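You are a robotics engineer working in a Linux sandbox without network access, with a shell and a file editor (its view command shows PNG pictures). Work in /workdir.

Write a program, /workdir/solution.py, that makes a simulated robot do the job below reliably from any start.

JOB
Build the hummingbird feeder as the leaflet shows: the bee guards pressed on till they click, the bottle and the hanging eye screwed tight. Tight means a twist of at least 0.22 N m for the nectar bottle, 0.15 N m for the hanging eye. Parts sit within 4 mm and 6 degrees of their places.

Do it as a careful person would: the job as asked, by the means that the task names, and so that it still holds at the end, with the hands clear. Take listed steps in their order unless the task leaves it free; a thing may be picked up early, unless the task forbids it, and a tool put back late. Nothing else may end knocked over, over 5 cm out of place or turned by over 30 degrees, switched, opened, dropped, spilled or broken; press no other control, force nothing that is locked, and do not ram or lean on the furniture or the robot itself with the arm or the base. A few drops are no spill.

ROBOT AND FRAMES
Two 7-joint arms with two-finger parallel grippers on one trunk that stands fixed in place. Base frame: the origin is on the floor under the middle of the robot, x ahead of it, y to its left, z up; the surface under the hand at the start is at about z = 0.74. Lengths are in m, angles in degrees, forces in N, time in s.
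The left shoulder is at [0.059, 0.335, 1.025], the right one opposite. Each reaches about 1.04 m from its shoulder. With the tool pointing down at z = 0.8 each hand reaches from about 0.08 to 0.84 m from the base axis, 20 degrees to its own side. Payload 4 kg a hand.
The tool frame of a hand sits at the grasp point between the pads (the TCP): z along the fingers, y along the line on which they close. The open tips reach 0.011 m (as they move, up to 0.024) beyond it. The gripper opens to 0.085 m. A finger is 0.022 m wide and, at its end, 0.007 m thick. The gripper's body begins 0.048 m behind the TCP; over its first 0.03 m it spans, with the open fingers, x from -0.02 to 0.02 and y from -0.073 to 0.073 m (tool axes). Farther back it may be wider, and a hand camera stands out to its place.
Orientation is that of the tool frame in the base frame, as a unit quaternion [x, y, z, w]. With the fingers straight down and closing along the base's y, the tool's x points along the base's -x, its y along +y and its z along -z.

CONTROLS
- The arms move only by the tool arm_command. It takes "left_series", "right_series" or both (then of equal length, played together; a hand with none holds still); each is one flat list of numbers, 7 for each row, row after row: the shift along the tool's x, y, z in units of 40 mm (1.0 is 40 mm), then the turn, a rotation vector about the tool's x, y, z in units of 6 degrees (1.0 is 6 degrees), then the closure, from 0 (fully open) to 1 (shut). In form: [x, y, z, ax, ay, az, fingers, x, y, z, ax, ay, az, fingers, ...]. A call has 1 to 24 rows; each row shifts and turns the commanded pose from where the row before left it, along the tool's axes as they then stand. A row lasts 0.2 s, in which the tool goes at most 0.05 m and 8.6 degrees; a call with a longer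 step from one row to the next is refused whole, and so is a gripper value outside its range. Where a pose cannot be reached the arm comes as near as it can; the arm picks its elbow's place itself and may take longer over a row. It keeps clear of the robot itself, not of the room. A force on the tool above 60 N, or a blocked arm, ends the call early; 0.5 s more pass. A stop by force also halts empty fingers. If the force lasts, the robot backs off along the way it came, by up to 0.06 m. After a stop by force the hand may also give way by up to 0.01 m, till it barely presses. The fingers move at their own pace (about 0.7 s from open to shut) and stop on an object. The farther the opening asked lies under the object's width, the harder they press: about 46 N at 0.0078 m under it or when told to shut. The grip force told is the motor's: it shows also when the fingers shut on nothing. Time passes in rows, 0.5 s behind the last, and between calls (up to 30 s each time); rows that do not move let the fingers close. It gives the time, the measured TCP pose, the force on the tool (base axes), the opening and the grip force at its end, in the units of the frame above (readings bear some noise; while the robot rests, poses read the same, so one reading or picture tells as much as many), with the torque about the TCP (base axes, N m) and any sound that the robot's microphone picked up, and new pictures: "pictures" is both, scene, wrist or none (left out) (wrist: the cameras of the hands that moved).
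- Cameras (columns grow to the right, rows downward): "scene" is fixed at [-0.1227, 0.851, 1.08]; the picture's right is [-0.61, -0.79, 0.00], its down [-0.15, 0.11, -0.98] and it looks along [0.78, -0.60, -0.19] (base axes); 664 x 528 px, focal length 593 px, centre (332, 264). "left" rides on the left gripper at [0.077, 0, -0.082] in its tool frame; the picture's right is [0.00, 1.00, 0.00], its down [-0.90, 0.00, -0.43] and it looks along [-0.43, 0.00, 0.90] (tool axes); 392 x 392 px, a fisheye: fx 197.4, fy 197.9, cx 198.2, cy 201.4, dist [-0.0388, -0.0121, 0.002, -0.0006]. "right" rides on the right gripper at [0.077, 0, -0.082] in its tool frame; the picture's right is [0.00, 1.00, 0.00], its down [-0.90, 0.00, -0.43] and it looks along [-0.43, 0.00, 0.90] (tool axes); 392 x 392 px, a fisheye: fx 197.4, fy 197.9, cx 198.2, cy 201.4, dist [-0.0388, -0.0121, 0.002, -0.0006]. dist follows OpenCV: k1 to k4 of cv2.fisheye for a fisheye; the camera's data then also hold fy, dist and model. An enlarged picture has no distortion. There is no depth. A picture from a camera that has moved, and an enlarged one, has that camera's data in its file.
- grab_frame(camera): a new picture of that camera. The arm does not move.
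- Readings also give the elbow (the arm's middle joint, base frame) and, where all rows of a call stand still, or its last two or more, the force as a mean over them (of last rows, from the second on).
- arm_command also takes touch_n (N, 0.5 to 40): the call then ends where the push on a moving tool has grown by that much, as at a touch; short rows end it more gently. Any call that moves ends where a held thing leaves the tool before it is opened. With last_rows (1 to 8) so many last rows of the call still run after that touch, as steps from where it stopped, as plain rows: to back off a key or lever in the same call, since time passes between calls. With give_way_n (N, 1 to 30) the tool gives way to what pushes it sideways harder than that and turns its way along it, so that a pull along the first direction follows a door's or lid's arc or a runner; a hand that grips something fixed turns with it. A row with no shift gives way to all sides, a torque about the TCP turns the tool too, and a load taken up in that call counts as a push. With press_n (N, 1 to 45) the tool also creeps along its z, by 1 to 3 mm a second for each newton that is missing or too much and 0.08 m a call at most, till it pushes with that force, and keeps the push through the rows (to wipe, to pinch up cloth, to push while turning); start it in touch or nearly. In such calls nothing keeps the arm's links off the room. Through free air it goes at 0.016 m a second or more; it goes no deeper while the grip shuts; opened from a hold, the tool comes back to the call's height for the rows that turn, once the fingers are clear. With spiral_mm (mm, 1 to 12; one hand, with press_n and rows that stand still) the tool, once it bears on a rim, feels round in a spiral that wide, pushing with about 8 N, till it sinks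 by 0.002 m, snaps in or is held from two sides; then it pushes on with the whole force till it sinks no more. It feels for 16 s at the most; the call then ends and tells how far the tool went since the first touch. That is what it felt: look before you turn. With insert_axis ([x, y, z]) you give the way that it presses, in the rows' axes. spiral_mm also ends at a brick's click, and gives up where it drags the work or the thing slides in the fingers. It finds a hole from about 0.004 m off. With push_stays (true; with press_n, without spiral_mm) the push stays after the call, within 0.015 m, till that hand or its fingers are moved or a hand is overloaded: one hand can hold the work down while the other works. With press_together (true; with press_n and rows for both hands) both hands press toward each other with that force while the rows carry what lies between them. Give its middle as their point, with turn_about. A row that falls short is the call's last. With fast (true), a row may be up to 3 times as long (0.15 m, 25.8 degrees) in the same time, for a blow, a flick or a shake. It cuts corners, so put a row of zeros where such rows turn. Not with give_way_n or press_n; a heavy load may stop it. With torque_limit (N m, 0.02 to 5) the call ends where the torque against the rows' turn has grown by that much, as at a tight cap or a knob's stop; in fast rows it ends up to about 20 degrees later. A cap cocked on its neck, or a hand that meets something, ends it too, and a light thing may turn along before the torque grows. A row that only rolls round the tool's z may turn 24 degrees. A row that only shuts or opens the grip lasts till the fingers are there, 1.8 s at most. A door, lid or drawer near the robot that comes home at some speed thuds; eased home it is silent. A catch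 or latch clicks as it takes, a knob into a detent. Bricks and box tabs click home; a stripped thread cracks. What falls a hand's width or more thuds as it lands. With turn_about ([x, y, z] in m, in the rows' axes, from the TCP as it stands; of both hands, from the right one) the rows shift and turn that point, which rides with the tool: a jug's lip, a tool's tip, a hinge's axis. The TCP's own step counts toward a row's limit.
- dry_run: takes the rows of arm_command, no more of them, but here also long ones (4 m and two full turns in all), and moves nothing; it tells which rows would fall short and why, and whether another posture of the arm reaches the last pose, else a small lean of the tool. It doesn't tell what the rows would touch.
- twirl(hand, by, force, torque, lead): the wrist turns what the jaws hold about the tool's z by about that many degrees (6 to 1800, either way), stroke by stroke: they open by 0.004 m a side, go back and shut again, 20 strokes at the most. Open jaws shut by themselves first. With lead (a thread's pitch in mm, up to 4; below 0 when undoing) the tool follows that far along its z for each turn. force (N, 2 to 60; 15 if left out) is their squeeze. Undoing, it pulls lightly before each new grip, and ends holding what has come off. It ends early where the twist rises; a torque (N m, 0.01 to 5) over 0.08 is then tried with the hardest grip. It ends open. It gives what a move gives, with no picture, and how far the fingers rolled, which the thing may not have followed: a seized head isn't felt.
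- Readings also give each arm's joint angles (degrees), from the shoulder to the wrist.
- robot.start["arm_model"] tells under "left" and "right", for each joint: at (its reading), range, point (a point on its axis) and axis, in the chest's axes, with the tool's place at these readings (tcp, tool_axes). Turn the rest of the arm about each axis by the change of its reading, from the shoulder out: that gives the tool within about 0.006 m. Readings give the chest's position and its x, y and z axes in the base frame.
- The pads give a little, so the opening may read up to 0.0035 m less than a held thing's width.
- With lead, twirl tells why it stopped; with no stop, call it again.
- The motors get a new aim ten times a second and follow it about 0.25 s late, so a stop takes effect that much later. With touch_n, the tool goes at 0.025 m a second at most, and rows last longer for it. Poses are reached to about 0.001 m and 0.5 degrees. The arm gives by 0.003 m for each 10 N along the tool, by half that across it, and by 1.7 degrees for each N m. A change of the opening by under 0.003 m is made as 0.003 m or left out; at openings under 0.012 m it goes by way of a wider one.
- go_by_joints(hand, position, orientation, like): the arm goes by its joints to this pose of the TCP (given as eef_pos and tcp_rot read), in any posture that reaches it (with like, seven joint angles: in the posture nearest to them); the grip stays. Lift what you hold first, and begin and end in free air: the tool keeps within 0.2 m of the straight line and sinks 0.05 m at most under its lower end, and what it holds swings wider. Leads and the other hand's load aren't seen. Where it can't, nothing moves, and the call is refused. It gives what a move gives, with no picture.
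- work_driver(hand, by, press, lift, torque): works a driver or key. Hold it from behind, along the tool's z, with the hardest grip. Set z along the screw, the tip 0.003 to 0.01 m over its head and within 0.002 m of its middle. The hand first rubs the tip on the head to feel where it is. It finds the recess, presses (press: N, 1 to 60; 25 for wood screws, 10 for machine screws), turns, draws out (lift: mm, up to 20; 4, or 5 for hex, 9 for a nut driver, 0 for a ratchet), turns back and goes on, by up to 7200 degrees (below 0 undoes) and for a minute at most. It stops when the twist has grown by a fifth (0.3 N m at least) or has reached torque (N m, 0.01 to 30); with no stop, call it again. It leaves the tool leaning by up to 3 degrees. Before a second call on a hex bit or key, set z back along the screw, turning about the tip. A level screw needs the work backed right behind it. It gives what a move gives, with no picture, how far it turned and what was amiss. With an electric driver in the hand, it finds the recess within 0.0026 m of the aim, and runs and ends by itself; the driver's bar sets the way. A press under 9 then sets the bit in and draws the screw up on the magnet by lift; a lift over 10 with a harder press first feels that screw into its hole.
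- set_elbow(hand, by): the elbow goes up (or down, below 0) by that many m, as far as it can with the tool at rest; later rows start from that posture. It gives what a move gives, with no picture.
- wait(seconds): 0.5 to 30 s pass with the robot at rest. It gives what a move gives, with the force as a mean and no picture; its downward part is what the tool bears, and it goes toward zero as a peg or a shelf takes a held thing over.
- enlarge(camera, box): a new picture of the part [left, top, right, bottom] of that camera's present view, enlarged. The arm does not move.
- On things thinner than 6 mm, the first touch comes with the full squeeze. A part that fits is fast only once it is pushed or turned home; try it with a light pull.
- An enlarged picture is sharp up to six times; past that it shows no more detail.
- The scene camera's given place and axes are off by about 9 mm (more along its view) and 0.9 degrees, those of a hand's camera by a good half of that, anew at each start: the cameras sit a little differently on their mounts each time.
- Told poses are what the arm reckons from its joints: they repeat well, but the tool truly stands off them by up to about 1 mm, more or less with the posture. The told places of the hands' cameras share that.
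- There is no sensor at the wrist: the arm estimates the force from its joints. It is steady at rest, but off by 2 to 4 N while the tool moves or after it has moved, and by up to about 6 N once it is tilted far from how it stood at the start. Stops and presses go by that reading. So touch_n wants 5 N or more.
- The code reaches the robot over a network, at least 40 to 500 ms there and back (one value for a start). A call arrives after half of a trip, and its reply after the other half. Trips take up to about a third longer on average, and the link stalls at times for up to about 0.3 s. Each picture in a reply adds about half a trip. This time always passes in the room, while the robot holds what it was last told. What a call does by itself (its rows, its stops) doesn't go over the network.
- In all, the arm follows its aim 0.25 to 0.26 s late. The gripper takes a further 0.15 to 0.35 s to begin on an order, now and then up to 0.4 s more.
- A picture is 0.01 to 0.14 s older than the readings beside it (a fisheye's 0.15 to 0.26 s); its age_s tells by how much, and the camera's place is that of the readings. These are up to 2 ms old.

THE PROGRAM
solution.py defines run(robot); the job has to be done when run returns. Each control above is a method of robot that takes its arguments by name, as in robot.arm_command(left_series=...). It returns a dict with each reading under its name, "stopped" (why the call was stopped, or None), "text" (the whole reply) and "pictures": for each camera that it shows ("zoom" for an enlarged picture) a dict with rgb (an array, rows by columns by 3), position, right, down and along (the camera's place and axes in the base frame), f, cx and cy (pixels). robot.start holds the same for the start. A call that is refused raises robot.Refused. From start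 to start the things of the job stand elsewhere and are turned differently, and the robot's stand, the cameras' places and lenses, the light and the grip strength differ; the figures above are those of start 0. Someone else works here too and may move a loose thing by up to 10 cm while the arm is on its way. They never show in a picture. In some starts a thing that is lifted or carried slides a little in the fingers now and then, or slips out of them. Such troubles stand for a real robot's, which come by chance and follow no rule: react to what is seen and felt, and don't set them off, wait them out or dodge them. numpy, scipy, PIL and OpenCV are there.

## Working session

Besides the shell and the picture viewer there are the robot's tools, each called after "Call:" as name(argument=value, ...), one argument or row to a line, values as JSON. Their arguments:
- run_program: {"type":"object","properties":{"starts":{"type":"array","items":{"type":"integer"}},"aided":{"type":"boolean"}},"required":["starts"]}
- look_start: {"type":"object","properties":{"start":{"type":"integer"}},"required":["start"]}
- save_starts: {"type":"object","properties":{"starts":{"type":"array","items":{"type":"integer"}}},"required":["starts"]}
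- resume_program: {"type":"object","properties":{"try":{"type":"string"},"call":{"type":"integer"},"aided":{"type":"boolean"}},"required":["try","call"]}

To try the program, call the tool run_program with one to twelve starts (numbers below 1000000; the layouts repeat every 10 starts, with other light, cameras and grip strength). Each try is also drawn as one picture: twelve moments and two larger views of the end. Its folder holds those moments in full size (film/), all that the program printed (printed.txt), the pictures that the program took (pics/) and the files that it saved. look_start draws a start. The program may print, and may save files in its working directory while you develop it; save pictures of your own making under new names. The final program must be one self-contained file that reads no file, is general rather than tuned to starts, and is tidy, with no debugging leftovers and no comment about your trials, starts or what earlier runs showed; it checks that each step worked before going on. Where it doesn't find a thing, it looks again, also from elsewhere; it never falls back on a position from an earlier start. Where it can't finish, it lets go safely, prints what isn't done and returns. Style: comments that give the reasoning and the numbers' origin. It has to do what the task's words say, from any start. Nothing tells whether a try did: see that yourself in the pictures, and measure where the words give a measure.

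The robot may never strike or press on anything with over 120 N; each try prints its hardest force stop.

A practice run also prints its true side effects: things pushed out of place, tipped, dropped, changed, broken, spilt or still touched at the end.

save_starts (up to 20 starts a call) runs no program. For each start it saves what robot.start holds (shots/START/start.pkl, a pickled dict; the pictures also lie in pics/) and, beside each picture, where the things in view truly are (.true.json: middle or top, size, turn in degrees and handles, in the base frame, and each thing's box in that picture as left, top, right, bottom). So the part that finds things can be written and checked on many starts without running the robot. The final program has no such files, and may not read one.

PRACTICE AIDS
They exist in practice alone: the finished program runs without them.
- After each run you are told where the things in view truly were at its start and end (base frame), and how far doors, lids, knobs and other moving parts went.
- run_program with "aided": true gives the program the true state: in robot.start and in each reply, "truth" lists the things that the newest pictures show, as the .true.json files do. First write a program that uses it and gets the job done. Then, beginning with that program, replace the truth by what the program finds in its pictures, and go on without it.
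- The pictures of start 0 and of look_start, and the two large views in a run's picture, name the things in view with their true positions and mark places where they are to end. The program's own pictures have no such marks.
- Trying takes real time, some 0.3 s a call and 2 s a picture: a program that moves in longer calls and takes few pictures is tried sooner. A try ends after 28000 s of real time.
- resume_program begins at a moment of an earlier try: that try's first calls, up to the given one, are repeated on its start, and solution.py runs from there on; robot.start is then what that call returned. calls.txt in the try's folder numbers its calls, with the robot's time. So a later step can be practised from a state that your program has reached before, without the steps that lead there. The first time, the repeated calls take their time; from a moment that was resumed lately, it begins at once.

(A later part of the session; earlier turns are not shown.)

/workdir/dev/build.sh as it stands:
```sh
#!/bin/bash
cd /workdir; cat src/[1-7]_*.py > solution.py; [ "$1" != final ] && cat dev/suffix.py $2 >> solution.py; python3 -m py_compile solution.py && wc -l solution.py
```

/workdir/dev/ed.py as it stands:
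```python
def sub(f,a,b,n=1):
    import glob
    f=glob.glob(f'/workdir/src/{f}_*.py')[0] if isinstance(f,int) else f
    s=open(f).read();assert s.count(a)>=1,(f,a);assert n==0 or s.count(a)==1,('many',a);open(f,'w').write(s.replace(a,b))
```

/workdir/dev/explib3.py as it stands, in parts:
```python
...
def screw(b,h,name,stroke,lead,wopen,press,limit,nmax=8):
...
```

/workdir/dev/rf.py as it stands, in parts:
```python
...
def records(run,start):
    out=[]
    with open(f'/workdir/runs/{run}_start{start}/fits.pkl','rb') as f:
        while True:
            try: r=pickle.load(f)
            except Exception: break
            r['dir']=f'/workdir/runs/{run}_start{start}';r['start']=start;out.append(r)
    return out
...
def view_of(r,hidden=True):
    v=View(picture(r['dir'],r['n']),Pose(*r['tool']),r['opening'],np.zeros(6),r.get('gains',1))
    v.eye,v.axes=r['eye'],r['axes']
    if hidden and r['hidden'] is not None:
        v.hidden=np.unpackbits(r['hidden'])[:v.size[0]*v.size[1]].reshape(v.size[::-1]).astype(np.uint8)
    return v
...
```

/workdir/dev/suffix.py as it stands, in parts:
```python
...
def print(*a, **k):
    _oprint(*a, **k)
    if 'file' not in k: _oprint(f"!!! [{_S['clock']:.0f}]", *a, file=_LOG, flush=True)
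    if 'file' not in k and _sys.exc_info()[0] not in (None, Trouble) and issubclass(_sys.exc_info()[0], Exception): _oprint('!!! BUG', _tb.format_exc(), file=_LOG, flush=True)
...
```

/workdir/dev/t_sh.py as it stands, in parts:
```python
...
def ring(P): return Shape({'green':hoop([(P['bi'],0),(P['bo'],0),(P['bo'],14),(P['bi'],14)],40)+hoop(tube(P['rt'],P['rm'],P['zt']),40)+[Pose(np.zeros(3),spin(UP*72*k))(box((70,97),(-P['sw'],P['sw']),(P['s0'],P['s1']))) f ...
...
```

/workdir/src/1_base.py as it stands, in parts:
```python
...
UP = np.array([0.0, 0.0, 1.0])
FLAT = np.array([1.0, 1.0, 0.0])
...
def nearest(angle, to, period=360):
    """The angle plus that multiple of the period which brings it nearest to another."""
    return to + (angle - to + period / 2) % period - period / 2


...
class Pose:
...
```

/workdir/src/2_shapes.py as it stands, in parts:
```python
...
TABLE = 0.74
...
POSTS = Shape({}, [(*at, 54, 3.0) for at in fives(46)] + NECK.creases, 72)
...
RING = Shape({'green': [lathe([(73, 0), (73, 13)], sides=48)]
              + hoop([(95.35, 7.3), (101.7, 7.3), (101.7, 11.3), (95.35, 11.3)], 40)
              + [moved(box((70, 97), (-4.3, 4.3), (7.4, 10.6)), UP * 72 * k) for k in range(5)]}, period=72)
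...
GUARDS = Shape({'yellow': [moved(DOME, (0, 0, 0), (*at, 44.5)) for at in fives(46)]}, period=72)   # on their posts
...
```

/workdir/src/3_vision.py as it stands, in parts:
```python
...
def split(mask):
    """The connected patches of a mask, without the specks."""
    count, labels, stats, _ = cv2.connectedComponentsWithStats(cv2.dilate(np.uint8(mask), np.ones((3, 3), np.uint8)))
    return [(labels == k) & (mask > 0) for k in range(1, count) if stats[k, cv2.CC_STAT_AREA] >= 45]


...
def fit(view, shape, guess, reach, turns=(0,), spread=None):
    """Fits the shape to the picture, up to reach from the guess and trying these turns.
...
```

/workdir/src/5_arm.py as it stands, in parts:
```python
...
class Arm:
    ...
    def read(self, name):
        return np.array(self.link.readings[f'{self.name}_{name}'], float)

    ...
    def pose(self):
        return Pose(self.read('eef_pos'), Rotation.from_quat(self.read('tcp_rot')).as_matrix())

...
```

```bash
cd /workdir; for f in runs/02[589]_*/log.txt runs/032_*/log.txt; do python3 - $f <<'E'
import sys,re
L=open(sys.argv[1]).read().split('\n')
out=[];lu=[]
for i,l in enumerate(L):
    if 'fit_ring POSTS' in l:
        p=float(re.search(r'yaw=([-0-9.]+)',l).group(1)); r=[x for x in L[i-3:i] if 'fit_ring RING' in x]
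        r=float(re.search(r'yaw=([-0-9.]+)',r[-1]).group(1))
        out.append(round((r-p+36)%72-36,1))
print(sys.argv[1][5:17],out,end='; ')
E
done
```

```text
025_start120 []; 025_start121 [0.0]; 025_start122 [1.3]; 025_start123 [0.5]; 025_start124 [-0.8]; 025_start125 [-0.5]; 025_start126 [-0.1]; 025_start127 [1.4]; 025_start128 [-0.9]; 025_start129 [0.8]; 028_start130 [-0.1]; 028_start131 [0.6]; 028_start132 [0.8]; 028_start133 [-0.2]; 028_start134 [-0.7]; 028_start135 [0.0]; 028_start136 [-0.2]; 028_start137 [0.2]; 028_start138 [-0.1]; 028_start139 [0.5]; 028_start140 [0.0]; 028_start145 [0.8]; 029_start150 [-0.7]; 029_start151 [-0.4]; 029_start152 [-0.9]; 029_start153 [0.1]; 029_start154 [-0.9]; 029_start155 [-0.9]; 029_start156 [1.1]; 029_start157 [1.8]; 029_start158 [0.1]; 029_start159 [-0.4]; 032_start160 [0.0]; 032_start161 [-0.6]; 032_start162 [0.1]; 032_start163 [1.0]; 032_start164 [-0.5]; 032_start165 [5.7, 1.0]; 032_start166 [2.5]; 032_start167 [1.3]; 032_start168 [-0.8]; 032_start169 [0.0]; 
```

```bash
cd /workdir; export OMP_NUM_THREADS=1 OPENBLAS_NUM_THREADS=1; cat > dev/ringyaw.py <<'E'
import sys,glob
sys.argv=sys.argv[:2]
exec(open('/workdir/dev/rf.py').read().split("if __name__")[0])
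for d in sorted(glob.glob(f'/workdir/runs/{sys.argv[1]}_start*')):
    run,start=d.split('/')[-1].split('_start')
    R=[r for r in records(run,start) if r['shape']=='RING' and r['chain'].endswith('locate') and ('fit_bottle' in r['chain'] or 'fit_moat' in r['chain'] or 'fit_eye' in r['chain'])]
    out=[]
    for r in R:
        v=view_of(r);p=Pose(*r['pose'])
        if v.lens is not None: continue
        g=fit(v,GUARDS,Pose(p.p*FLAT+UP*TABLE,p.R),0.004,range(-9,10,3))
        out.append(f"{r['chain'].split('>')[1][4]}{nearest(p.yaw-g.pose.yaw,0,72):.1f}"+('' if g.support>0.5 else '?'))
    print(run,start,' '.join(out),flush=True)
E
(python3 dev/ringyaw.py 032 > /tmp/a.txt 2>&1 & python3 dev/ringyaw.py 029 > /tmp/b.txt 2>&1; wait); python3 dev/ringyaw.py 028; cat /tmp/b.txt /tmp/a.txt
```

```text
028 130 b-0.0 b-0.0 b-0.1 b0.3 b0.3 m0.5 m0.3 e0.3 e0.4 e0.5 e0.4 e0.6 e0.6 e0.5
028 131 b0.7 b0.8 b0.6 b0.7 b1.0 b1.1 b0.9 m1.0 m1.0 e0.9 e0.9 e0.9 e0.8 e1.2 e1.2
028 132 b1.0 b1.0 b1.1 b1.4 b-11.1? m1.5 m1.8 m1.5 e1.6 e1.4 e1.6 e1.4 e2.9 e3.0 e2.9
028 133 b-0.5 b-0.4 b-0.4 b-0.0 b-0.0 m0.0 m-0.0 e-0.1 e-0.0 e-0.1 e0.0 e0.3 e0.2 e0.2
028 134 b-1.3 b-1.4 b-1.3 b-1.1 b-1.0 m-1.0 m-1.1 e-1.2 e-1.1 e-1.0 e-1.0 e-0.6 e-0.7
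028 135 b-0.0 b0.0 b-0.0 b0.1 b0.2 b0.2 m0.3 m0.2 e0.2 e0.4 e0.2 e0.2 e0.4 e0.5
028 136 b0.4 b0.4 b0.4 b0.6 b0.6 m0.8 m0.7 e0.7 e0.6 e0.7 e0.6 e0.6 e0.9 e0.9
028 137 b-0.0 b0.0 b-0.1 b-0.1 b0.2 b0.1 m0.2 m0.1 e0.1 e0.2 e0.2 e0.3 e0.5 e0.3 e0.4
028 138 b0.0 b-0.0 b-0.1 b0.1 b0.3 m0.4 m0.3 e0.3 e0.4 e0.4 e0.5 e0.7 e0.5 e0.7
028 139 b0.9 b0.6 b0.5 b0.9 b0.8 m0.9 m0.9 e0.8 e0.8 e0.7 e0.9 e0.9 e0.8
028 140 b0.2 b0.2 b0.0 b0.6 b0.6 m0.8 m0.7 e0.6 e0.7 e0.5 e0.6 e1.0 e1.0
028 145 b0.5 b0.6 b0.6 b0.4 b0.7 b0.7 b0.9 m1.1 m1.1 e1.0 e0.9 e0.9 e1.0 e1.1 e1.0 e1.0
029 150 b-0.2 b-0.1 b-0.2 b-0.0 b-0.0 m0.0 m-0.1 e0.0 e0.1 e-0.1 e0.1 e0.4 e0.3
029 151 b-0.1 b0.0 b0.0 b0.0 b0.3 b0.3 b0.3 m0.5 m0.3 e0.4 e0.4 e0.4 e0.5 e0.5 e0.5 e0.5
029 152 b-0.8 b-1.0 b-0.6 b-0.7 b-0.5 b-0.7 b-0.7 m-0.5 m-0.5 e-0.5 e-0.6 e-0.4 e-0.4 e0.0 e-0.4
029 153 b0.2 b0.3 b0.2 b0.6 b0.4 b0.6 m0.6 m0.5 e0.5 e0.6 e0.6 e0.5 e0.6 e0.7
029 154 b-0.9 b-1.0 b-0.8 b-0.7 b-1.1 b-1.0 m-0.9 m-0.7 e-0.7 e-0.7 e-0.6 e-0.9 e-0.4 e-0.4 e-0.5
029 155 b-1.3 b-1.2 b-1.2 b-1.0 b-1.0 b-1.0 m-1.0 m-1.0 e-1.1 e-1.0 e-1.1 e-1.1 e-0.8 e-0.9 e-0.9
029 156 b1.0 b1.1 b1.1 b0.8 b1.2 b1.4 m1.6 m1.4 e1.4 e1.5 e1.4 e1.4 e1.7 e1.7
029 157 b2.3 b2.3 b2.2 b2.6 b2.7 m2.7 m2.6 e2.7 e2.6 e2.6 e2.7 e2.9 e2.8
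029 158 b0.4 b0.4 b0.2 b0.7 b0.8 m1.1 m0.7 e0.7 e0.8 e0.8 e0.9 e1.1 e0.8 e1.0
029 159 b0.1 b-0.2 b-0.3 b0.3 b0.5 m0.6 m0.5 e0.5 e0.4 e0.5 e0.6 e0.8 e0.7
032 160 b-0.9 b-0.8 b-1.1 b-0.5 b-0.6 b-0.5 m-0.4 m-0.5 e-0.7 e-0.5 e-0.5 e-0.5 e-0.2 e-0.5 e-0.3
032 161 b0.0 b0.1 b0.1 b0.4 b0.3 b0.5 m0.9 m0.5 e0.5 e0.5 e0.4 e0.5 e0.6 e0.5 e0.6
032 162 b0.6 b0.7 b0.9 b1.1 b1.0 b1.0 m1.1 m1.0 e1.1 e1.0 e1.0 e1.0 e1.1 e1.2 e1.1
032 163 b1.4 b1.4 b1.2 b1.5 b1.3 b1.6 m1.8 m1.7 e1.7 e1.7 e1.8 e1.8 e2.0 e2.1 e2.0
032 164 b-0.3 b-0.4 b-0.3 b-0.1 b-0.3 b-0.3 m-0.1 m-0.2 e-0.3 e-0.0 e-0.1 e-0.0 e0.1 e0.0 e0.1
032 165 b1.2 b1.1 b1.2 b1.5 b1.6 m1.7 m1.5 e1.6 e1.6 e1.5 e1.5 e1.8 e1.8
032 166 b2.7 b3.0 b2.7 b3.0 b2.9 b3.9 m4.2 m4.1 e4.0 e3.9 e4.1 e3.8 e4.2 e4.2
032 167 b1.4 b1.3 b1.2 b1.7 b1.8 m1.9 m1.8 e1.6 e1.8 e1.7 e1.9 e2.1 e2.0 e2.0
032 168 b-0.7 b-0.6 b-0.6 b-0.3 b-0.5 b-0.4 m-0.3 m-0.4 e-0.4 e-0.3 e-0.3 e-0.3 e-0.2 e-0.2 e-0.2
032 169 b0.0 b-0.1 b-0.2 b0.3 b0.8 m0.7 m0.7 e0.7 e0.8 e0.6 e0.7 e1.1 e1.0
```

```bash
cd /workdir/dev; cat > /tmp/e.py <<'E'
from ed import sub
sub(7, """        if abs(nearest(ring.seat.yaw, 0, 72)) > 3.5:
""", """        # 6 degrees are allowed, but the loose ring lags by up to 2 more when the feeder turns along with a screw.
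        if abs(nearest(ring.seat.yaw, 0, 72)) > 2.5:
""")
E
PYTHONPATH=. python3 /tmp/e.py; cd /workdir; cp -r src bak/src_033; dev/build.sh final; awk 'length>120' solution.py | wc -l; grep -n "open(\|pickle\|import " solution.py; sed -n 1,45p solution.py
```

```text
2335 solution.py
0
9:from contextlib import suppress
10:from dataclasses import dataclass, field
11:from functools import cached_property, lru_cache
12:from itertools import product
14:import cv2
15:import numpy as np
16:from scipy.spatial.transform import Rotation
"""Builds the hummingbird feeder in the leaflet's order.

The hand cameras find each part by its colour and fit its outline to it. The
part in the fingers and the place it goes to are measured from the same spot, so
that the camera's errors cancel, and every step is checked by eye or by feel
before the next one begins. After a failed step it looks again and retries.
Lengths are in m and angles in degrees, unless marked as mm.
"""
from contextlib import suppress
from dataclasses import dataclass, field
from functools import cached_property, lru_cache
from itertools import product

import cv2
import numpy as np
from scipy.spatial.transform import Rotation

MM = 1e-3
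UP = np.array([0.0, 0.0, 1.0])
FLAT = np.array([1.0, 1.0, 0.0])


class Trouble(Exception):
    """A step did not go as planned; the job looks again and retries it."""


# A picture that makes no sense to the measuring code is a failed step like any other.
FAILURES = (Trouble, ValueError, ArithmeticError, LookupError, AttributeError, TypeError, cv2.error)


# ---------------------------------------------------------------- geometry

def spin(vector):
    """Rotation matrix of a rotation vector in degrees."""
    return cv2.Rodrigues(np.radians(np.asarray(vector, float)))[0]


def turn_of(R):
    """Rotation vector of a rotation matrix, in degrees."""
    return np.degrees(Rotation.from_matrix(R).as_rotvec())


def level(azimuth):
    """The level unit vector with that azimuth."""
    return np.array([np.cos(np.radians(azimuth)), np.sin(np.radians(azimuth)), 0.0])
```

Call:
run_program(
  starts=[170,171,172,173,174,175,176,177,178,179],
)

```text
start 170: the program ran to its end; ended at 968 s after 605 calls; force stops 0; side effects: none; picture: runs/033_start170/film.png
truly, at the start (base frame, m): feeder base middle [0.72, 0.257, 0.767], turned 91.0 degrees; perch ring middle [0.74, 0.492, 0.747], turned -136.0 degrees; gasket middle [0.534, 0.274, 0.743], turned 100.0 degrees; feeder flower middle [0.585, 0.01, 0.747], turned 26.0 degrees; feeder flower middle [0.715, -0.046, 0.747], turned 58.0 degrees; feeder flower middle [0.66, -0.252, 0.747], turned 138.0 degrees; feeder flower middle [0.551, -0.096, 0.747], turned 89.0 degrees; feeder flower middle [0.691, -0.178, 0.747], turned -15.0 degrees; ant moat middle [0.706, 0.077, 0.75], turned -106.0 degrees; bee guard middle [0.521, -0.144, 0.747], turned -50.0 degrees; bee guard middle [0.51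, 0.224, 0.747], turned 60.0 degrees; bee guard middle [0.817, -0.051, 0.747], turned 140.0 degrees; bee guard middle [0.763, -0.11, 0.747], turned 180.0 degrees; bee guard middle [0.497, 0.055, 0.747], turned -147.0 degrees; nectar bottle middle [0.58, 0.196, 0.769], turned -86.0 degrees; hanging eye middle [0.636, -0.054, 0.748], turned -54.0 degrees
truly, at the end (base frame, m): feeder base middle [0.712, 0.252, 0.767], turned 178.0 degrees; perch ring middle [0.713, 0.253, 0.755], turned -34.0 degrees; feeder flower middle [0.738, 0.215, 0.777], turned -180.0 degrees; feeder flower middle [0.669, 0.267, 0.777], turned 107.0 degrees; feeder flower middle [0.756, 0.266, 0.777], turned -108.0 degrees; feeder flower middle [0.713, 0.298, 0.777], turned -108.0 degrees; feeder flower middle [0.685, 0.216, 0.777], turned 108.0 degrees; ant moat middle [0.712, 0.253, 0.901], turned -161.0 degrees; bee guard middle [0.714, 0.298, 0.792], turned 38.0 degrees; bee guard middle [0.738, 0.214, 0.792], turned 148.0 degrees; bee guard middle [0.756, 0.265, 0.792], turned -130.0 degrees; bee guard middle [0.684, 0.216, 0.792], turned -73.0 degrees; bee guard middle [0.669, 0.268, 0.792], turned -52.0 degrees; nectar bottle middle [0.712, 0.252, 0.848], turned 22.0 degrees; hanging eye middle [0.712, 0.252, 0.933], turned -89.0 degrees
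flower: the fingers missed the flower
The feeder is built.

start 171: the program ran to its end; ended at 844 s after 661 calls; force stops 0; side effects: none; picture: runs/033_start171/film.png
truly, at the start (base frame, m): feeder base middle [0.626, 0.237, 0.767], turned -2.0 degrees; perch ring middle [0.686, 0.498, 0.747], turned 41.0 degrees; gasket middle [0.59, 0.118, 0.743], turned -75.0 degrees; feeder flower middle [0.703, 0.107, 0.747], turned -171.0 degrees; feeder flower middle [0.547, -0.004, 0.747], turned -20.0 degrees; feeder flower middle [0.615, -0.274, 0.747], turned 170.0 degrees; feeder flower middle [0.709, -0.27, 0.747], turned -161.0 degrees; feeder flower middle [0.563, -0.123, 0.747], turned 166.0 degrees; ant moat middle [0.703, -0.202, 0.75], turned -178.0 degrees; bee guard middle [0.641, -0.226, 0.747], turned -74.0 degrees; bee guard middle [0.723, -0.077, 0.747], turned 175.0 degrees; bee guard middle [0.813, 0.177, 0.747], turned -59.0 degrees; bee guard middle [0.716, -0.138, 0.747], turned 88.0 degrees; bee guard middle [0.761, -0.083, 0.747], turned -113.0 degrees; nectar bottle middle [0.843, 0.015, 0.769], turned -118.0 degrees; hanging eye middle [0.611, 0.003, 0.748], turned 84.0 degrees
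truly, at the end (base frame, m): feeder base middle [0.644, 0.232, 0.767], turned -68.0 degrees; perch ring middle [0.644, 0.231, 0.755], turned -67.0 degrees; gasket middle [0.643, 0.232, 0.773], turned -161.0 degrees; feeder flower middle [0.647, 0.186, 0.777], turned 149.0 degrees; feeder flower middle [0.668, 0.272, 0.777], turned -140.0 degrees; feeder flower middle [0.601, 0.214, 0.777], turned -140.0 degrees; feeder flower middle [0.688, 0.222, 0.777], turned 76.0 degrees; feeder flower middle [0.614, 0.267, 0.777], turned 149.0 degrees; ant moat middle [0.644, 0.232, 0.901], turned 157.0 degrees; bee guard middle [0.601, 0.215, 0.792], turned -88.0 degrees; bee guard middle [0.688, 0.221, 0.792], turned 89.0 degrees; bee guard middle [0.647, 0.186, 0.792], turned -145.0 degrees; bee guard middle [0.614, 0.268, 0.792], turned 38.0 degrees; bee guard middle [0.668, 0.271, 0.792], turned 174.0 degrees; nectar bottle middle [0.644, 0.232, 0.848], turned -2.0 degrees; hanging eye middle [0.644, 0.232, 0.933], turned -145.0 degrees
flower: the flower is not where it was seen
The feeder is built.

start 172: the program ran to its end; ended at 854 s after 612 calls; force stops 0; side effects: none; picture: runs/033_start172/film.png
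truly, at the start (base frame, m): feeder base middle [0.749, 0.257, 0.767], turned 78.0 degrees; perch ring middle [0.662, 0.594, 0.747], turned -72.0 degrees; gasket middle [0.531, 0.283, 0.743], turned 111.0 degrees; feeder flower middle [0.618, -0.017, 0.747], turned -31.0 degrees; feeder flower middle [0.668, 0.135, 0.747], turned -19.0 degrees; feeder flower middle [0.54, -0.031, 0.747], turned -40.0 degrees; feeder flower middle [0.892, 0.005, 0.747], turned -42.0 degrees; feeder flower middle [0.672, -0.077, 0.747], turned 163.0 degrees; ant moat middle [0.731, -0.224, 0.75], turned -21.0 degrees; bee guard middle [0.503, 0.147, 0.747], turned 48.0 degrees; bee guard middle [0.541, 0.144, 0.747], turned -100.0 degrees; bee guard middle [0.726, -0.067, 0.747], turned -117.0 degrees; bee guard middle [0.792, 0.055, 0.747], turned 92.0 degrees; bee guard middle [0.583, -0.212, 0.747], turned -7.0 degrees; nectar bottle middle [0.607, 0.268, 0.769], turned -86.0 degrees; hanging eye middle [0.637, -0.259, 0.748], turned 25.0 degrees
truly, at the end (base frame, m): feeder base middle [0.709, 0.262, 0.767], turned 15.0 degrees; perch ring middle [0.709, 0.262, 0.755], turned -128.0 degrees; gasket middle [0.709, 0.261, 0.773], turned 118.0 degrees; feeder flower middle [0.722, 0.217, 0.777], turned -57.0 degrees; feeder flower middle [0.671, 0.237, 0.777], turned 159.0 degrees; feeder flower middle [0.725, 0.305, 0.777], turned -129.0 degrees; feeder flower middle [0.755, 0.26, 0.777], turned 159.0 degrees; feeder flower middle [0.673, 0.291, 0.777], turned 159.0 degrees; ant moat middle [0.71, 0.262, 0.901], turned -56.0 degrees; bee guard middle [0.671, 0.237, 0.792], turned -17.0 degrees; bee guard middle [0.721, 0.217, 0.792], turned -176.0 degrees; bee guard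 middle [0.755, 0.259, 0.792], turned 168.0 degrees; bee guard middle [0.726, 0.305, 0.792], turned 17.0 degrees; bee guard middle [0.674, 0.291, 0.792], turned -37.0 degrees; nectar bottle middle [0.709, 0.262, 0.848], turned 151.0 degrees; hanging eye middle [0.709, 0.262, 0.933], turned -20.0 degrees
flower: the flower is not where it was seen
The feeder is built.

start 173: the program ran to its end; ended at 965 s after 659 calls; force stops 0; side effects: none; picture: runs/033_start173/film.png
truly, at the start (base frame, m): feeder base middle [0.748, 0.214, 0.767], turned 87.0 degrees; perch ring middle [0.608, 0.479, 0.747], turned 81.0 degrees; gasket middle [0.595, 0.206, 0.743], turned 160.0 degrees; feeder flower middle [0.562, 0.268, 0.747], turned -116.0 degrees; feeder flower middle [0.739, -0.105, 0.747], turned 84.0 degrees; feeder flower middle [0.635, 0.1, 0.747], turned 102.0 degrees; feeder flower middle [0.518, -0.289, 0.747], turned -133.0 degrees; feeder flower middle [0.795, -0.204, 0.747], turned -172.0 degrees; ant moat middle [0.562, 0.09, 0.75], turned -48.0 degrees; bee guard middle [0.476, 0.326, 0.747], turned -58.0 degrees; bee guard middle [0.529, -0.105, 0.747], turned 63.0 degrees; bee guard middle [0.729, -0.156, 0.747], turned 90.0 degrees; bee guard middle [0.604, -0.186, 0.747], turned 173.0 degrees; bee guard middle [0.6, -0.254, 0.747], turned 95.0 degrees; nectar bottle middle [0.769, 0.032, 0.769], turned 71.0 degrees; hanging eye middle [0.672, -0.126, 0.748], turned 82.0 degrees
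truly, at the end (base frame, m): feeder base middle [0.705, 0.216, 0.767], turned 19.0 degrees; perch ring middle [0.704, 0.216, 0.755], turned -125.0 degrees; gasket middle [0.704, 0.216, 0.773], turned -101.0 degrees; feeder flower middle [0.718, 0.26, 0.777], turned 163.0 degrees; feeder flower middle [0.72, 0.173, 0.777], turned 91.0 degrees; feeder flower middle [0.667, 0.242, 0.777], turned 164.0 degrees; feeder flower middle [0.668, 0.188, 0.777], turned 163.0 degrees; feeder flower middle [0.75, 0.217, 0.777], turned -53.0 degrees; ant moat middle [0.705, 0.216, 0.901], turned -104.0 degrees; bee guard middle [0.668, 0.188, 0.792], turned -115.0 degrees; bee guard middle [0.751, 0.217, 0.792], turned -8.0 degrees; bee guard middle [0.667, 0.242, 0.792], turned 19.0 degrees; bee guard middle [0.72, 0.173, 0.792], turned 118.0 degrees; bee guard middle [0.718, 0.26, 0.792], turned 69.0 degrees; nectar bottle middle [0.705, 0.216, 0.848], turned 103.0 degrees; hanging eye middle [0.705, 0.216, 0.933], turned 81.0 degrees
flower: the flower is not where it was seen
The feeder is built.

start 174: the program ran to its end; ended at 831 s after 639 calls; force stops 0; side effects: none; picture: runs/033_start174/film.png
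truly, at the start (base frame, m): feeder base middle [0.756, 0.242, 0.767], turned 43.0 degrees; perch ring middle [0.704, 0.548, 0.747], turned -25.0 degrees; gasket middle [0.503, 0.443, 0.743], turned 20.0 degrees; feeder flower middle [0.518, -0.117, 0.747], turned -110.0 degrees; feeder flower middle [0.535, 0.248, 0.747], turned -134.0 degrees; feeder flower middle [0.746, 0.083, 0.747], turned -112.0 degrees; feeder flower middle [0.609, 0.059, 0.747], turned 142.0 degrees; feeder flower middle [0.689, 0.009, 0.747], turned 64.0 degrees; ant moat middle [0.652, -0.075, 0.75], turned -63.0 degrees; bee guard middle [0.596, 0.227, 0.747], turned 136.0 degrees; bee guard middle [0.688, 0.078, 0.747], turned 162.0 degrees; bee guard middle [0.719, -0.069, 0.747], turned 5.0 degrees; bee guard middle [0.865, -0.049, 0.747], turned -87.0 degrees; bee guard middle [0.787, -0.055, 0.747], turned 29.0 degrees; nectar bottle middle [0.484, 0.154, 0.769], turned 6.0 degrees; hanging eye middle [0.545, 0.025, 0.748], turned 69.0 degrees
truly, at the end (base frame, m): feeder base middle [0.712, 0.232, 0.767], turned -29.0 degrees; perch ring middle [0.712, 0.232, 0.755], turned -100.0 degrees; gasket middle [0.712, 0.232, 0.773], turned 25.0 degrees; feeder flower middle [0.666, 0.241, 0.777], turned -101.0 degrees; feeder flower middle [0.753, 0.252, 0.777], turned 117.0 degrees; feeder flower middle [0.743, 0.199, 0.777], turned -99.0 degrees; feeder flower middle [0.689, 0.192, 0.777], turned 42.0 degrees; feeder flower middle [0.706, 0.278, 0.777], turned -29.0 degrees; ant moat middle [0.711, 0.233, 0.901], turned -110.0 degrees; bee guard middle [0.743, 0.199, 0.792], turned 121.0 degrees; bee guard middle [0.753, 0.252, 0.792], turned 116.0 degrees; bee guard middle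 [0.706, 0.278, 0.792], turned -42.0 degrees; bee guard middle [0.689, 0.192, 0.792], turned -137.0 degrees; bee guard middle [0.667, 0.241, 0.792], turned -2.0 degrees; nectar bottle middle [0.712, 0.232, 0.848], turned -125.0 degrees; hanging eye middle [0.712, 0.232, 0.933], turned 161.0 degrees
flower: it has slid in the fingers
The feeder is built.

start 175: the program ran to its end; ended at 828 s after 625 calls; force stops 0; side effects: none; picture: runs/033_start175/film.png
truly, at the start (base frame, m): feeder base middle [0.686, 0.282, 0.767], turned -66.0 degrees; perch ring middle [0.702, 0.534, 0.747], turned -28.0 degrees; gasket middle [0.533, 0.35, 0.743], turned -172.0 degrees; feeder flower middle [0.537, 0.187, 0.747], turned -174.0 degrees; feeder flower middle [0.505, 0.28, 0.747], turned 6.0 degrees; feeder flower middle [0.569, -0.253, 0.747], turned -72.0 degrees; feeder flower middle [0.684, -0.283, 0.747], turned -26.0 degrees; feeder flower middle [0.574, 0.073, 0.747], turned -89.0 degrees; ant moat middle [0.543, -0.153, 0.75], turned 108.0 degrees; bee guard middle [0.798, 0.122, 0.747], turned 131.0 degrees; bee guard middle [0.601, -0.093, 0.747], turned 39.0 degrees; bee guard middle [0.674, -0.015, 0.747], turned 41.0 degrees; bee guard middle [0.725, -0.126, 0.747], turned 147.0 degrees; bee guard middle [0.508, -0.299, 0.747], turned -51.0 degrees; nectar bottle middle [0.693, 0.093, 0.769], turned -33.0 degrees; hanging eye middle [0.831, -0.112, 0.748], turned 10.0 degrees
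truly, at the end (base frame, m): feeder base middle [0.7, 0.275, 0.767], turned -129.0 degrees; perch ring middle [0.701, 0.274, 0.755], turned -57.0 degrees; gasket middle [0.701, 0.275, 0.773], turned 128.0 degrees; feeder flower middle [0.746, 0.273, 0.777], turned 159.0 degrees; feeder flower middle [0.717, 0.318, 0.777], turned -57.0 degrees; feeder flower middle [0.712, 0.231, 0.777], turned -129.0 degrees; feeder flower middle [0.661, 0.25, 0.777], turned 15.0 degrees; feeder flower middle [0.665, 0.304, 0.777], turned -129.0 degrees; ant moat middle [0.7, 0.276, 0.901], turned 107.0 degrees; bee guard middle [0.661, 0.25, 0.792], turned 63.0 degrees; bee guard middle [0.746, 0.272, 0.792], turned -37.0 degrees; bee guard middle [0.712, 0.231, 0.792], turned -36.0 degrees; bee guard middle [0.665, 0.304, 0.792], turned 101.0 degrees; bee guard middle [0.717, 0.318, 0.792], turned -66.0 degrees; nectar bottle middle [0.7, 0.275, 0.848], turned 26.0 degrees; hanging eye middle [0.7, 0.275, 0.933], turned -164.0 degrees
hanging eye: stopped in row 5 (left hand): the held thing left the tool; the commanded pose is now the measured one
The feeder is built.

start 176: the program ran to its end; ended at 852 s after 650 calls; force stops 0; side effects: none; picture: runs/033_start176/film.png
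truly, at the start (base frame, m): feeder base middle [0.672, 0.134, 0.767], turned 6.0 degrees; perch ring middle [0.702, 0.499, 0.747], turned 91.0 degrees; gasket middle [0.546, 0.281, 0.743], turned 102.0 degrees; feeder flower middle [0.532, -0.21, 0.747], turned 173.0 degrees; feeder flower middle [0.627, -0.385, 0.747], turned -6.0 degrees; feeder flower middle [0.769, -0.172, 0.747], turned -109.0 degrees; feeder flower middle [0.553, -0.312, 0.747], turned 106.0 degrees; feeder flower middle [0.933, -0.194, 0.747], turned -164.0 degrees; ant moat middle [0.537, 0.053, 0.75], turned -64.0 degrees; bee guard middle [0.705, -0.228, 0.747], turned -26.0 degrees; bee guard middle [0.561, -0.136, 0.747], turned -78.0 degrees; bee guard middle [0.693, 0.021, 0.747], turned -164.0 degrees; bee guard middle [0.657, -0.014, 0.747], turned -151.0 degrees; bee guard middle [0.658, -0.233, 0.747], turned 136.0 degrees; nectar bottle middle [0.528, -0.04, 0.769], turned -174.0 degrees; hanging eye middle [0.751, -0.073, 0.748], turned 42.0 degrees
truly, at the end (base frame, m): feeder base middle [0.683, 0.129, 0.767], turned -70.0 degrees; perch ring middle [0.682, 0.131, 0.755], turned -67.0 degrees; gasket middle [0.683, 0.128, 0.773], turned -94.0 degrees; feeder flower middle [0.685, 0.084, 0.777], turned 147.0 degrees; feeder flower middle [0.727, 0.117, 0.777], turned 3.0 degrees; feeder flower middle [0.654, 0.165, 0.777], turned -141.0 degrees; feeder flower middle [0.708, 0.168, 0.777], turned 76.0 degrees; feeder flower middle [0.64, 0.112, 0.777], turned 148.0 degrees; ant moat middle [0.683, 0.13, 0.901], turned -121.0 degrees; bee guard middle [0.64, 0.113, 0.792], turned -76.0 degrees; bee guard middle [0.708, 0.167, 0.792], turned -165.0 degrees; bee guard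 middle [0.685, 0.083, 0.792], turned 108.0 degrees; bee guard middle [0.727, 0.117, 0.792], turned 121.0 degrees; bee guard middle [0.654, 0.165, 0.792], turned 64.0 degrees; nectar bottle middle [0.683, 0.129, 0.848], turned 15.0 degrees; hanging eye middle [0.683, 0.129, 0.933], turned 145.0 degrees
flower: the flower is not where it was seen
The feeder is built.

start 177: the program ran to its end; ended at 928 s after 663 calls; force stops 0; side effects: none; picture: runs/033_start177/film.png
truly, at the start (base frame, m): feeder base middle [0.749, 0.142, 0.767], turned 24.0 degrees; perch ring middle [0.686, 0.417, 0.747], turned -15.0 degrees; gasket middle [0.57, 0.147, 0.743], turned -119.0 degrees; feeder flower middle [0.602, 0.064, 0.747], turned 132.0 degrees; feeder flower middle [0.53, 0.071, 0.747], turned 110.0 degrees; feeder flower middle [0.823, -0.001, 0.747], turned -113.0 degrees; feeder flower middle [0.65, -0.276, 0.747], turned -7.0 degrees; feeder flower middle [0.591, -0.18, 0.747], turned -66.0 degrees; ant moat middle [0.659, -0.1, 0.75], turned 74.0 degrees; bee guard middle [0.595, 0.244, 0.747], turned -83.0 degrees; bee guard middle [0.581, -0.033, 0.747], turned 135.0 degrees; bee guard middle [0.546, -0.077, 0.747], turned -171.0 degrees; bee guard middle [0.72, -0.078, 0.747], turned 132.0 degrees; bee guard middle [0.656, -0.201, 0.747], turned -143.0 degrees; nectar bottle middle [0.764, -0.29, 0.769], turned 107.0 degrees; hanging eye middle [0.718, -0.001, 0.748], turned 26.0 degrees
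truly, at the end (base frame, m): feeder base middle [0.687, 0.148, 0.767], turned -45.0 degrees; perch ring middle [0.688, 0.147, 0.755], turned -43.0 degrees; gasket middle [0.687, 0.149, 0.773], turned -130.0 degrees; feeder flower middle [0.655, 0.115, 0.777], turned 28.0 degrees; feeder flower middle [0.694, 0.194, 0.777], turned 27.0 degrees; feeder flower middle [0.646, 0.169, 0.777], turned -116.0 degrees; feeder flower middle [0.709, 0.107, 0.777], turned 28.0 degrees; feeder flower middle [0.732, 0.156, 0.777], turned -45.0 degrees; ant moat middle [0.688, 0.149, 0.901], turned 10.0 degrees; bee guard middle [0.708, 0.107, 0.792], turned -145.0 degrees; bee guard middle [0.733, 0.156, 0.792], turned 72.0 degrees; bee guard middle [0.694, 0.194, 0.792], turned 155.0 degrees; bee guard middle [0.646, 0.169, 0.792], turned 55.0 degrees; bee guard middle [0.655, 0.116, 0.792], turned 170.0 degrees; nectar bottle middle [0.687, 0.148, 0.848], turned -45.0 degrees; hanging eye middle [0.687, 0.148, 0.933], turned -7.0 degrees
hanging eye: stopped in row 1 (left hand): the held thing left the tool; the commanded pose is now the measured one
hanging eye: stopped in row 4 (left hand): the held thing left the tool; the commanded pose is now the measured one
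The feeder is built.

start 178: the program ran to its end; ended at 965 s after 633 calls; force stops 0; side effects: none; picture: runs/033_start178/film.png
truly, at the start (base frame, m): feeder base middle [0.714, 0.18, 0.767], turned -113.0 degrees; perch ring middle [0.716, 0.415, 0.747], turned -4.0 degrees; gasket middle [0.554, 0.389, 0.743], turned 96.0 degrees; feeder flower middle [0.762, -0.166, 0.747], turned 100.0 degrees; feeder flower middle [0.568, 0.052, 0.747], turned 164.0 degrees; feeder flower middle [0.541, 0.12, 0.747], turned 1.0 degrees; feeder flower middle [0.875, -0.25, 0.747], turned -42.0 degrees; feeder flower middle [0.653, -0.414, 0.747], turned -107.0 degrees; ant moat middle [0.583, -0.166, 0.75], turned 41.0 degrees; bee guard middle [0.717, -0.246, 0.747], turned -147.0 degrees; bee guard middle [0.637, -0.262, 0.747], turned 65.0 degrees; bee guard middle [0.814, -0.325, 0.747], turned 173.0 degrees; bee guard middle [0.505, -0.211, 0.747], turned 68.0 degrees; bee guard middle [0.559, -0.297, 0.747], turned 92.0 degrees; nectar bottle middle [0.751, -0.004, 0.769], turned -42.0 degrees; hanging eye middle [0.689, -0.167, 0.748], turned -79.0 degrees
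truly, at the end (base frame, m): feeder base middle [0.687, 0.181, 0.767], turned 177.0 degrees; perch ring middle [0.688, 0.181, 0.755], turned -110.0 degrees; feeder flower middle [0.644, 0.197, 0.777], turned -37.0 degrees; feeder flower middle [0.712, 0.143, 0.777], turned 106.0 degrees; feeder flower middle [0.689, 0.227, 0.777], turned -112.0 degrees; feeder flower middle [0.658, 0.145, 0.777], turned -38.0 degrees; feeder flower middle [0.731, 0.193, 0.777], turned 177.0 degrees; ant moat middle [0.687, 0.182, 0.901], turned 28.0 degrees; bee guard middle [0.644, 0.197, 0.792], turned 169.0 degrees; bee guard middle [0.69, 0.227, 0.792], turned 22.0 degrees; bee guard middle [0.658, 0.145, 0.792], turned 116.0 degrees; bee guard middle [0.712, 0.142, 0.792], turned 41.0 degrees; bee guard middle [0.732, 0.192, 0.792], turned 84.0 degrees; nectar bottle middle [0.687, 0.181, 0.848], turned 3.0 degrees; hanging eye middle [0.687, 0.181, 0.933], turned -17.0 degrees
nectar bottle: the left hand fell short
The feeder is built.

start 179: the program ran to its end; ended at 772 s after 577 calls; force stops 0; side effects: none; picture: runs/033_start179/film.png
truly, at the start (base frame, m): feeder base middle [0.69, 0.2, 0.767], turned -90.0 degrees; perch ring middle [0.742, 0.448, 0.747], turned 51.0 degrees; gasket middle [0.529, 0.447, 0.743], turned -104.0 degrees; feeder flower middle [0.522, 0.115, 0.747], turned -104.0 degrees; feeder flower middle [0.57, -0.306, 0.747], turned 89.0 degrees; feeder flower middle [0.848, -0.001, 0.747], turned -114.0 degrees; feeder flower middle [0.693, -0.205, 0.747], turned -10.0 degrees; feeder flower middle [0.566, -0.073, 0.747], turned 84.0 degrees; ant moat middle [0.528, 0.202, 0.75], turned 23.0 degrees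; bee guard middle [0.663, -0.093, 0.747], turned 50.0 degrees; bee guard middle [0.825, 0.151, 0.747], turned -96.0 degrees; bee guard middle [0.589, 0.047, 0.747], turned 92.0 degrees; bee guard middle [0.566, 0.087, 0.747], turned -174.0 degrees; bee guard middle [0.576, 0.002, 0.747], turned -103.0 degrees; nectar bottle middle [0.726, 0.041, 0.769], turned 20.0 degrees; hanging eye middle [0.506, -0.038, 0.748], turned 137.0 degrees
truly, at the end (base frame, m): feeder base middle [0.707, 0.186, 0.767], turned -158.0 degrees; perch ring middle [0.706, 0.186, 0.755], turned -13.0 degrees; gasket middle [0.707, 0.187, 0.773], turned 75.0 degrees; feeder flower middle [0.69, 0.228, 0.777], turned -158.0 degrees; feeder flower middle [0.746, 0.162, 0.777], turned 132.0 degrees; feeder flower middle [0.661, 0.182, 0.777], turned -86.0 degrees; feeder flower middle [0.742, 0.216, 0.777], turned -86.0 degrees; feeder flower middle [0.696, 0.141, 0.777], turned -15.0 degrees; ant moat middle [0.707, 0.186, 0.901], turned -22.0 degrees; bee guard middle [0.696, 0.141, 0.792], turned -54.0 degrees; bee guard middle [0.661, 0.183, 0.792], turned 172.0 degrees; bee guard middle [0.746, 0.162, 0.792], turned -12.0 degrees; bee guard middle [0.69, 0.229, 0.792], turned 111.0 degrees; bee guard middle [0.742, 0.216, 0.792], turned -157.0 degrees; nectar bottle middle [0.707, 0.186, 0.848], turned -35.0 degrees; hanging eye middle [0.707, 0.186, 0.933], turned 146.0 degrees
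The feeder is built.
```

```bash
cd /workdir; head -c 900 runs/033_start178/calls.txt; echo; cat runs/033_start178/printed.txt; ls runs/033_start178; grep -n "fell short" -B 22 -A 6 src/5_arm.py; grep -n "layout\|random\|rng" dev/mock.py | head -30
```

```text
1 7.0 s go_by_joints
2 16.3 s go_by_joints
3 16.6 s grab_frame
4 16.9 s enlarge
5 17.5 s enlarge
6 17.9 s enlarge
7 18.3 s enlarge
8 18.7 s grab_frame
9 19.1 s grab_frame
10 19.5 s enlarge
11 19.9 s enlarge
12 20.3 s enlarge
13 20.9 s enlarge
14 21.3 s grab_frame
15 24.4 s enlarge
16 24.8 s dry_run
17 28.8 s arm_command
18 29.1 s enlarge
19 29.5 s dry_run
20 31.7 s arm_command
21 32.0 s enlarge
22 32.4 s dry_run
23 38.0 s arm_command
24 39.4 s arm_command
25 39.6 s enlarge
26 40.0 s dry_run
27 42.0 s arm_command
28 42.3 s enlarge
29 43.0 s dry_run
30 46.9 s arm_command
31 47.2 s dry_run
32 49.8 s arm_command
33 50.1 s enlarge
34 50.5 s enlarge
35 50.9 s enlarge
36 51.3 s enlarge
37 51.7 s grab_frame
38 53.0 s enlarge
39 53.5 s dry_run
40 57.9 s arm_command
41 58.1 s enlarge
42 58.5 s dry_run
43 60.7 s arm_command
44 61.0 s enlarge
45 61.5 s dry_run
46 67.0 s arm_command
47 68.4 s arm_com
nectar bottle: the left hand fell short
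The feeder is built.
calls.txt
film
film.png
pics
printed.txt
solution.py
124-        units = [0.04] * 3 + [6] * 3
125-        return {f'{self.name}_series': [round(float(x), 6) for row in rows for x in (*(row / units), closure)]}
126-
127-    def reaches(self, poses):
128-        """Whether the arm, from its present posture, can follow these poses."""
129-        every = len(poses) // 22 + 1
130-        rows = self.rows(poses[::-every][::-1], 4, 360)
131-        return 'fall short' not in self.link.call('dry_run', **self.series(rows))['text']
132-
133-    def play(self, rows, **options):
134-        """Plays the rows, and tells whether the touch asked for ended them."""
135-        for first in range(0, len(rows), 24):
136-            start, some = self.goal, rows[first:first + 24]
137-            reply = self.link.call('arm_command', **self.series(some), **options)
138-            for row in some:
139-                self.goal = self.goal @ Pose(row[:3], spin(row[3:]))
140-            if reply['stopped'] and "on the row's line" in reply['stopped']:
141-                line = self.goal.p - start.p
142-                self.goal = Pose(start.p + line * (line @ (self.pose.p - start.p)) / (line @ line), self.goal.R)
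143-                return True
144-            if reply['stopped'] or 'out of reach' in reply['text']:
145-                self.goal = self.pose
146:                raise Trouble(reply['stopped'] or f'the {self.name} hand fell short')
147-        return False
148-
149-    def glide(self, *poses, step=0.048):
150-        """Moves through free air. The next move makes up for the error that friction leaves in this one."""
151-        self.play(self.rows(poses, step) + [np.zeros(6)])
152-        arrived = self.goal.near(self.pose, 0.008, 4)
36:        s.rng=np.random.default_rng(n);s.n=n;s.things=[];s.clock=0;s.cpu=0;s.npic=0;s.ncall=0;s.trouble=trouble;s.rowtime=0
47:            h.err=np.r_[s.rng.normal(0,0.004,3),s.rng.normal(0,0.4,3)]
57:              n+'_wrist_force':(h.F+s.rng.normal(0,1,3)).tolist(),n+'_torque':(h.T+s.rng.normal(0,0.1,3)).tolist(),n+'_joint angles':[0]*6+[h.j7]})
95:        pic['rgb']=np.clip(cv2.GaussianBlur(im,(0,0),0.7)+s.rng.normal(0,2,im.shape),0,255).astype(np.uint8);s.last=pic['rgb'];s.npic+=1;s.clock+=0.12
192:        if t.kind is EYE_KIND and s.trouble and s.rng.random()<0.6:
193:            o=[o for o in s.things if o.kind is MOAT_KIND][0];o.seat=o.seat+level(s.rng.uniform(0,360))*0.0042;s.say('DRIFT')
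196:            d=level(s.rng.uniform(0,360))*s.rng.uniform(0.04,far);c=t.middle+d
229:                    if g.kind is GUARD_KIND and not g.click and h.F[2]>s.rng.uniform(22,50 if s.trouble else 30): g.click=True;s.sounds.append('snap')
240:            if s.trouble and h.held and h.held.seat is None and len(rows)>5 and not touch_n and h.pose.p[2]>0.8 and s.rng.random()<0.004*s.trouble:
241:                if s.rng.random()<0.5: s.say('SLIP');s.release(h);h.w=h.ask;h.f=0;h.cmd=h.pose;stopped='the held thing left the tool'
242:                else: s.say('SLIDE');h.rel=h.rel+np.array([s.rng.normal(0,0.002),0,s.rng.uniform(0,0.002)])
245:        if s.trouble and len(rows)>7 and not h.held and not s.other(h).held and h.w<0.083 and s.rng.random()<0.08*s.trouble:
```

```bash
cd /workdir; python3 - <<'E'
from PIL import Image, ImageDraw
import glob,re
M=Image.new('RGB',(1600,640))
for i,s in enumerate(range(170,180)):
    fs=sorted(glob.glob(f'runs/033_start{s}/pics/*.png'),key=lambda f:int(re.search(r'/(\d+)_[a-z]+\.png',f).group(1)))
    im=Image.open(fs[-3]).convert('RGB').resize((320,320)); ImageDraw.Draw(im).text((4,4),str(s))
    M.paste(im,((i%5)*320,(i//5)*320))
M.save('/tmp/m1.png')
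E
```

```text
(no output)
```

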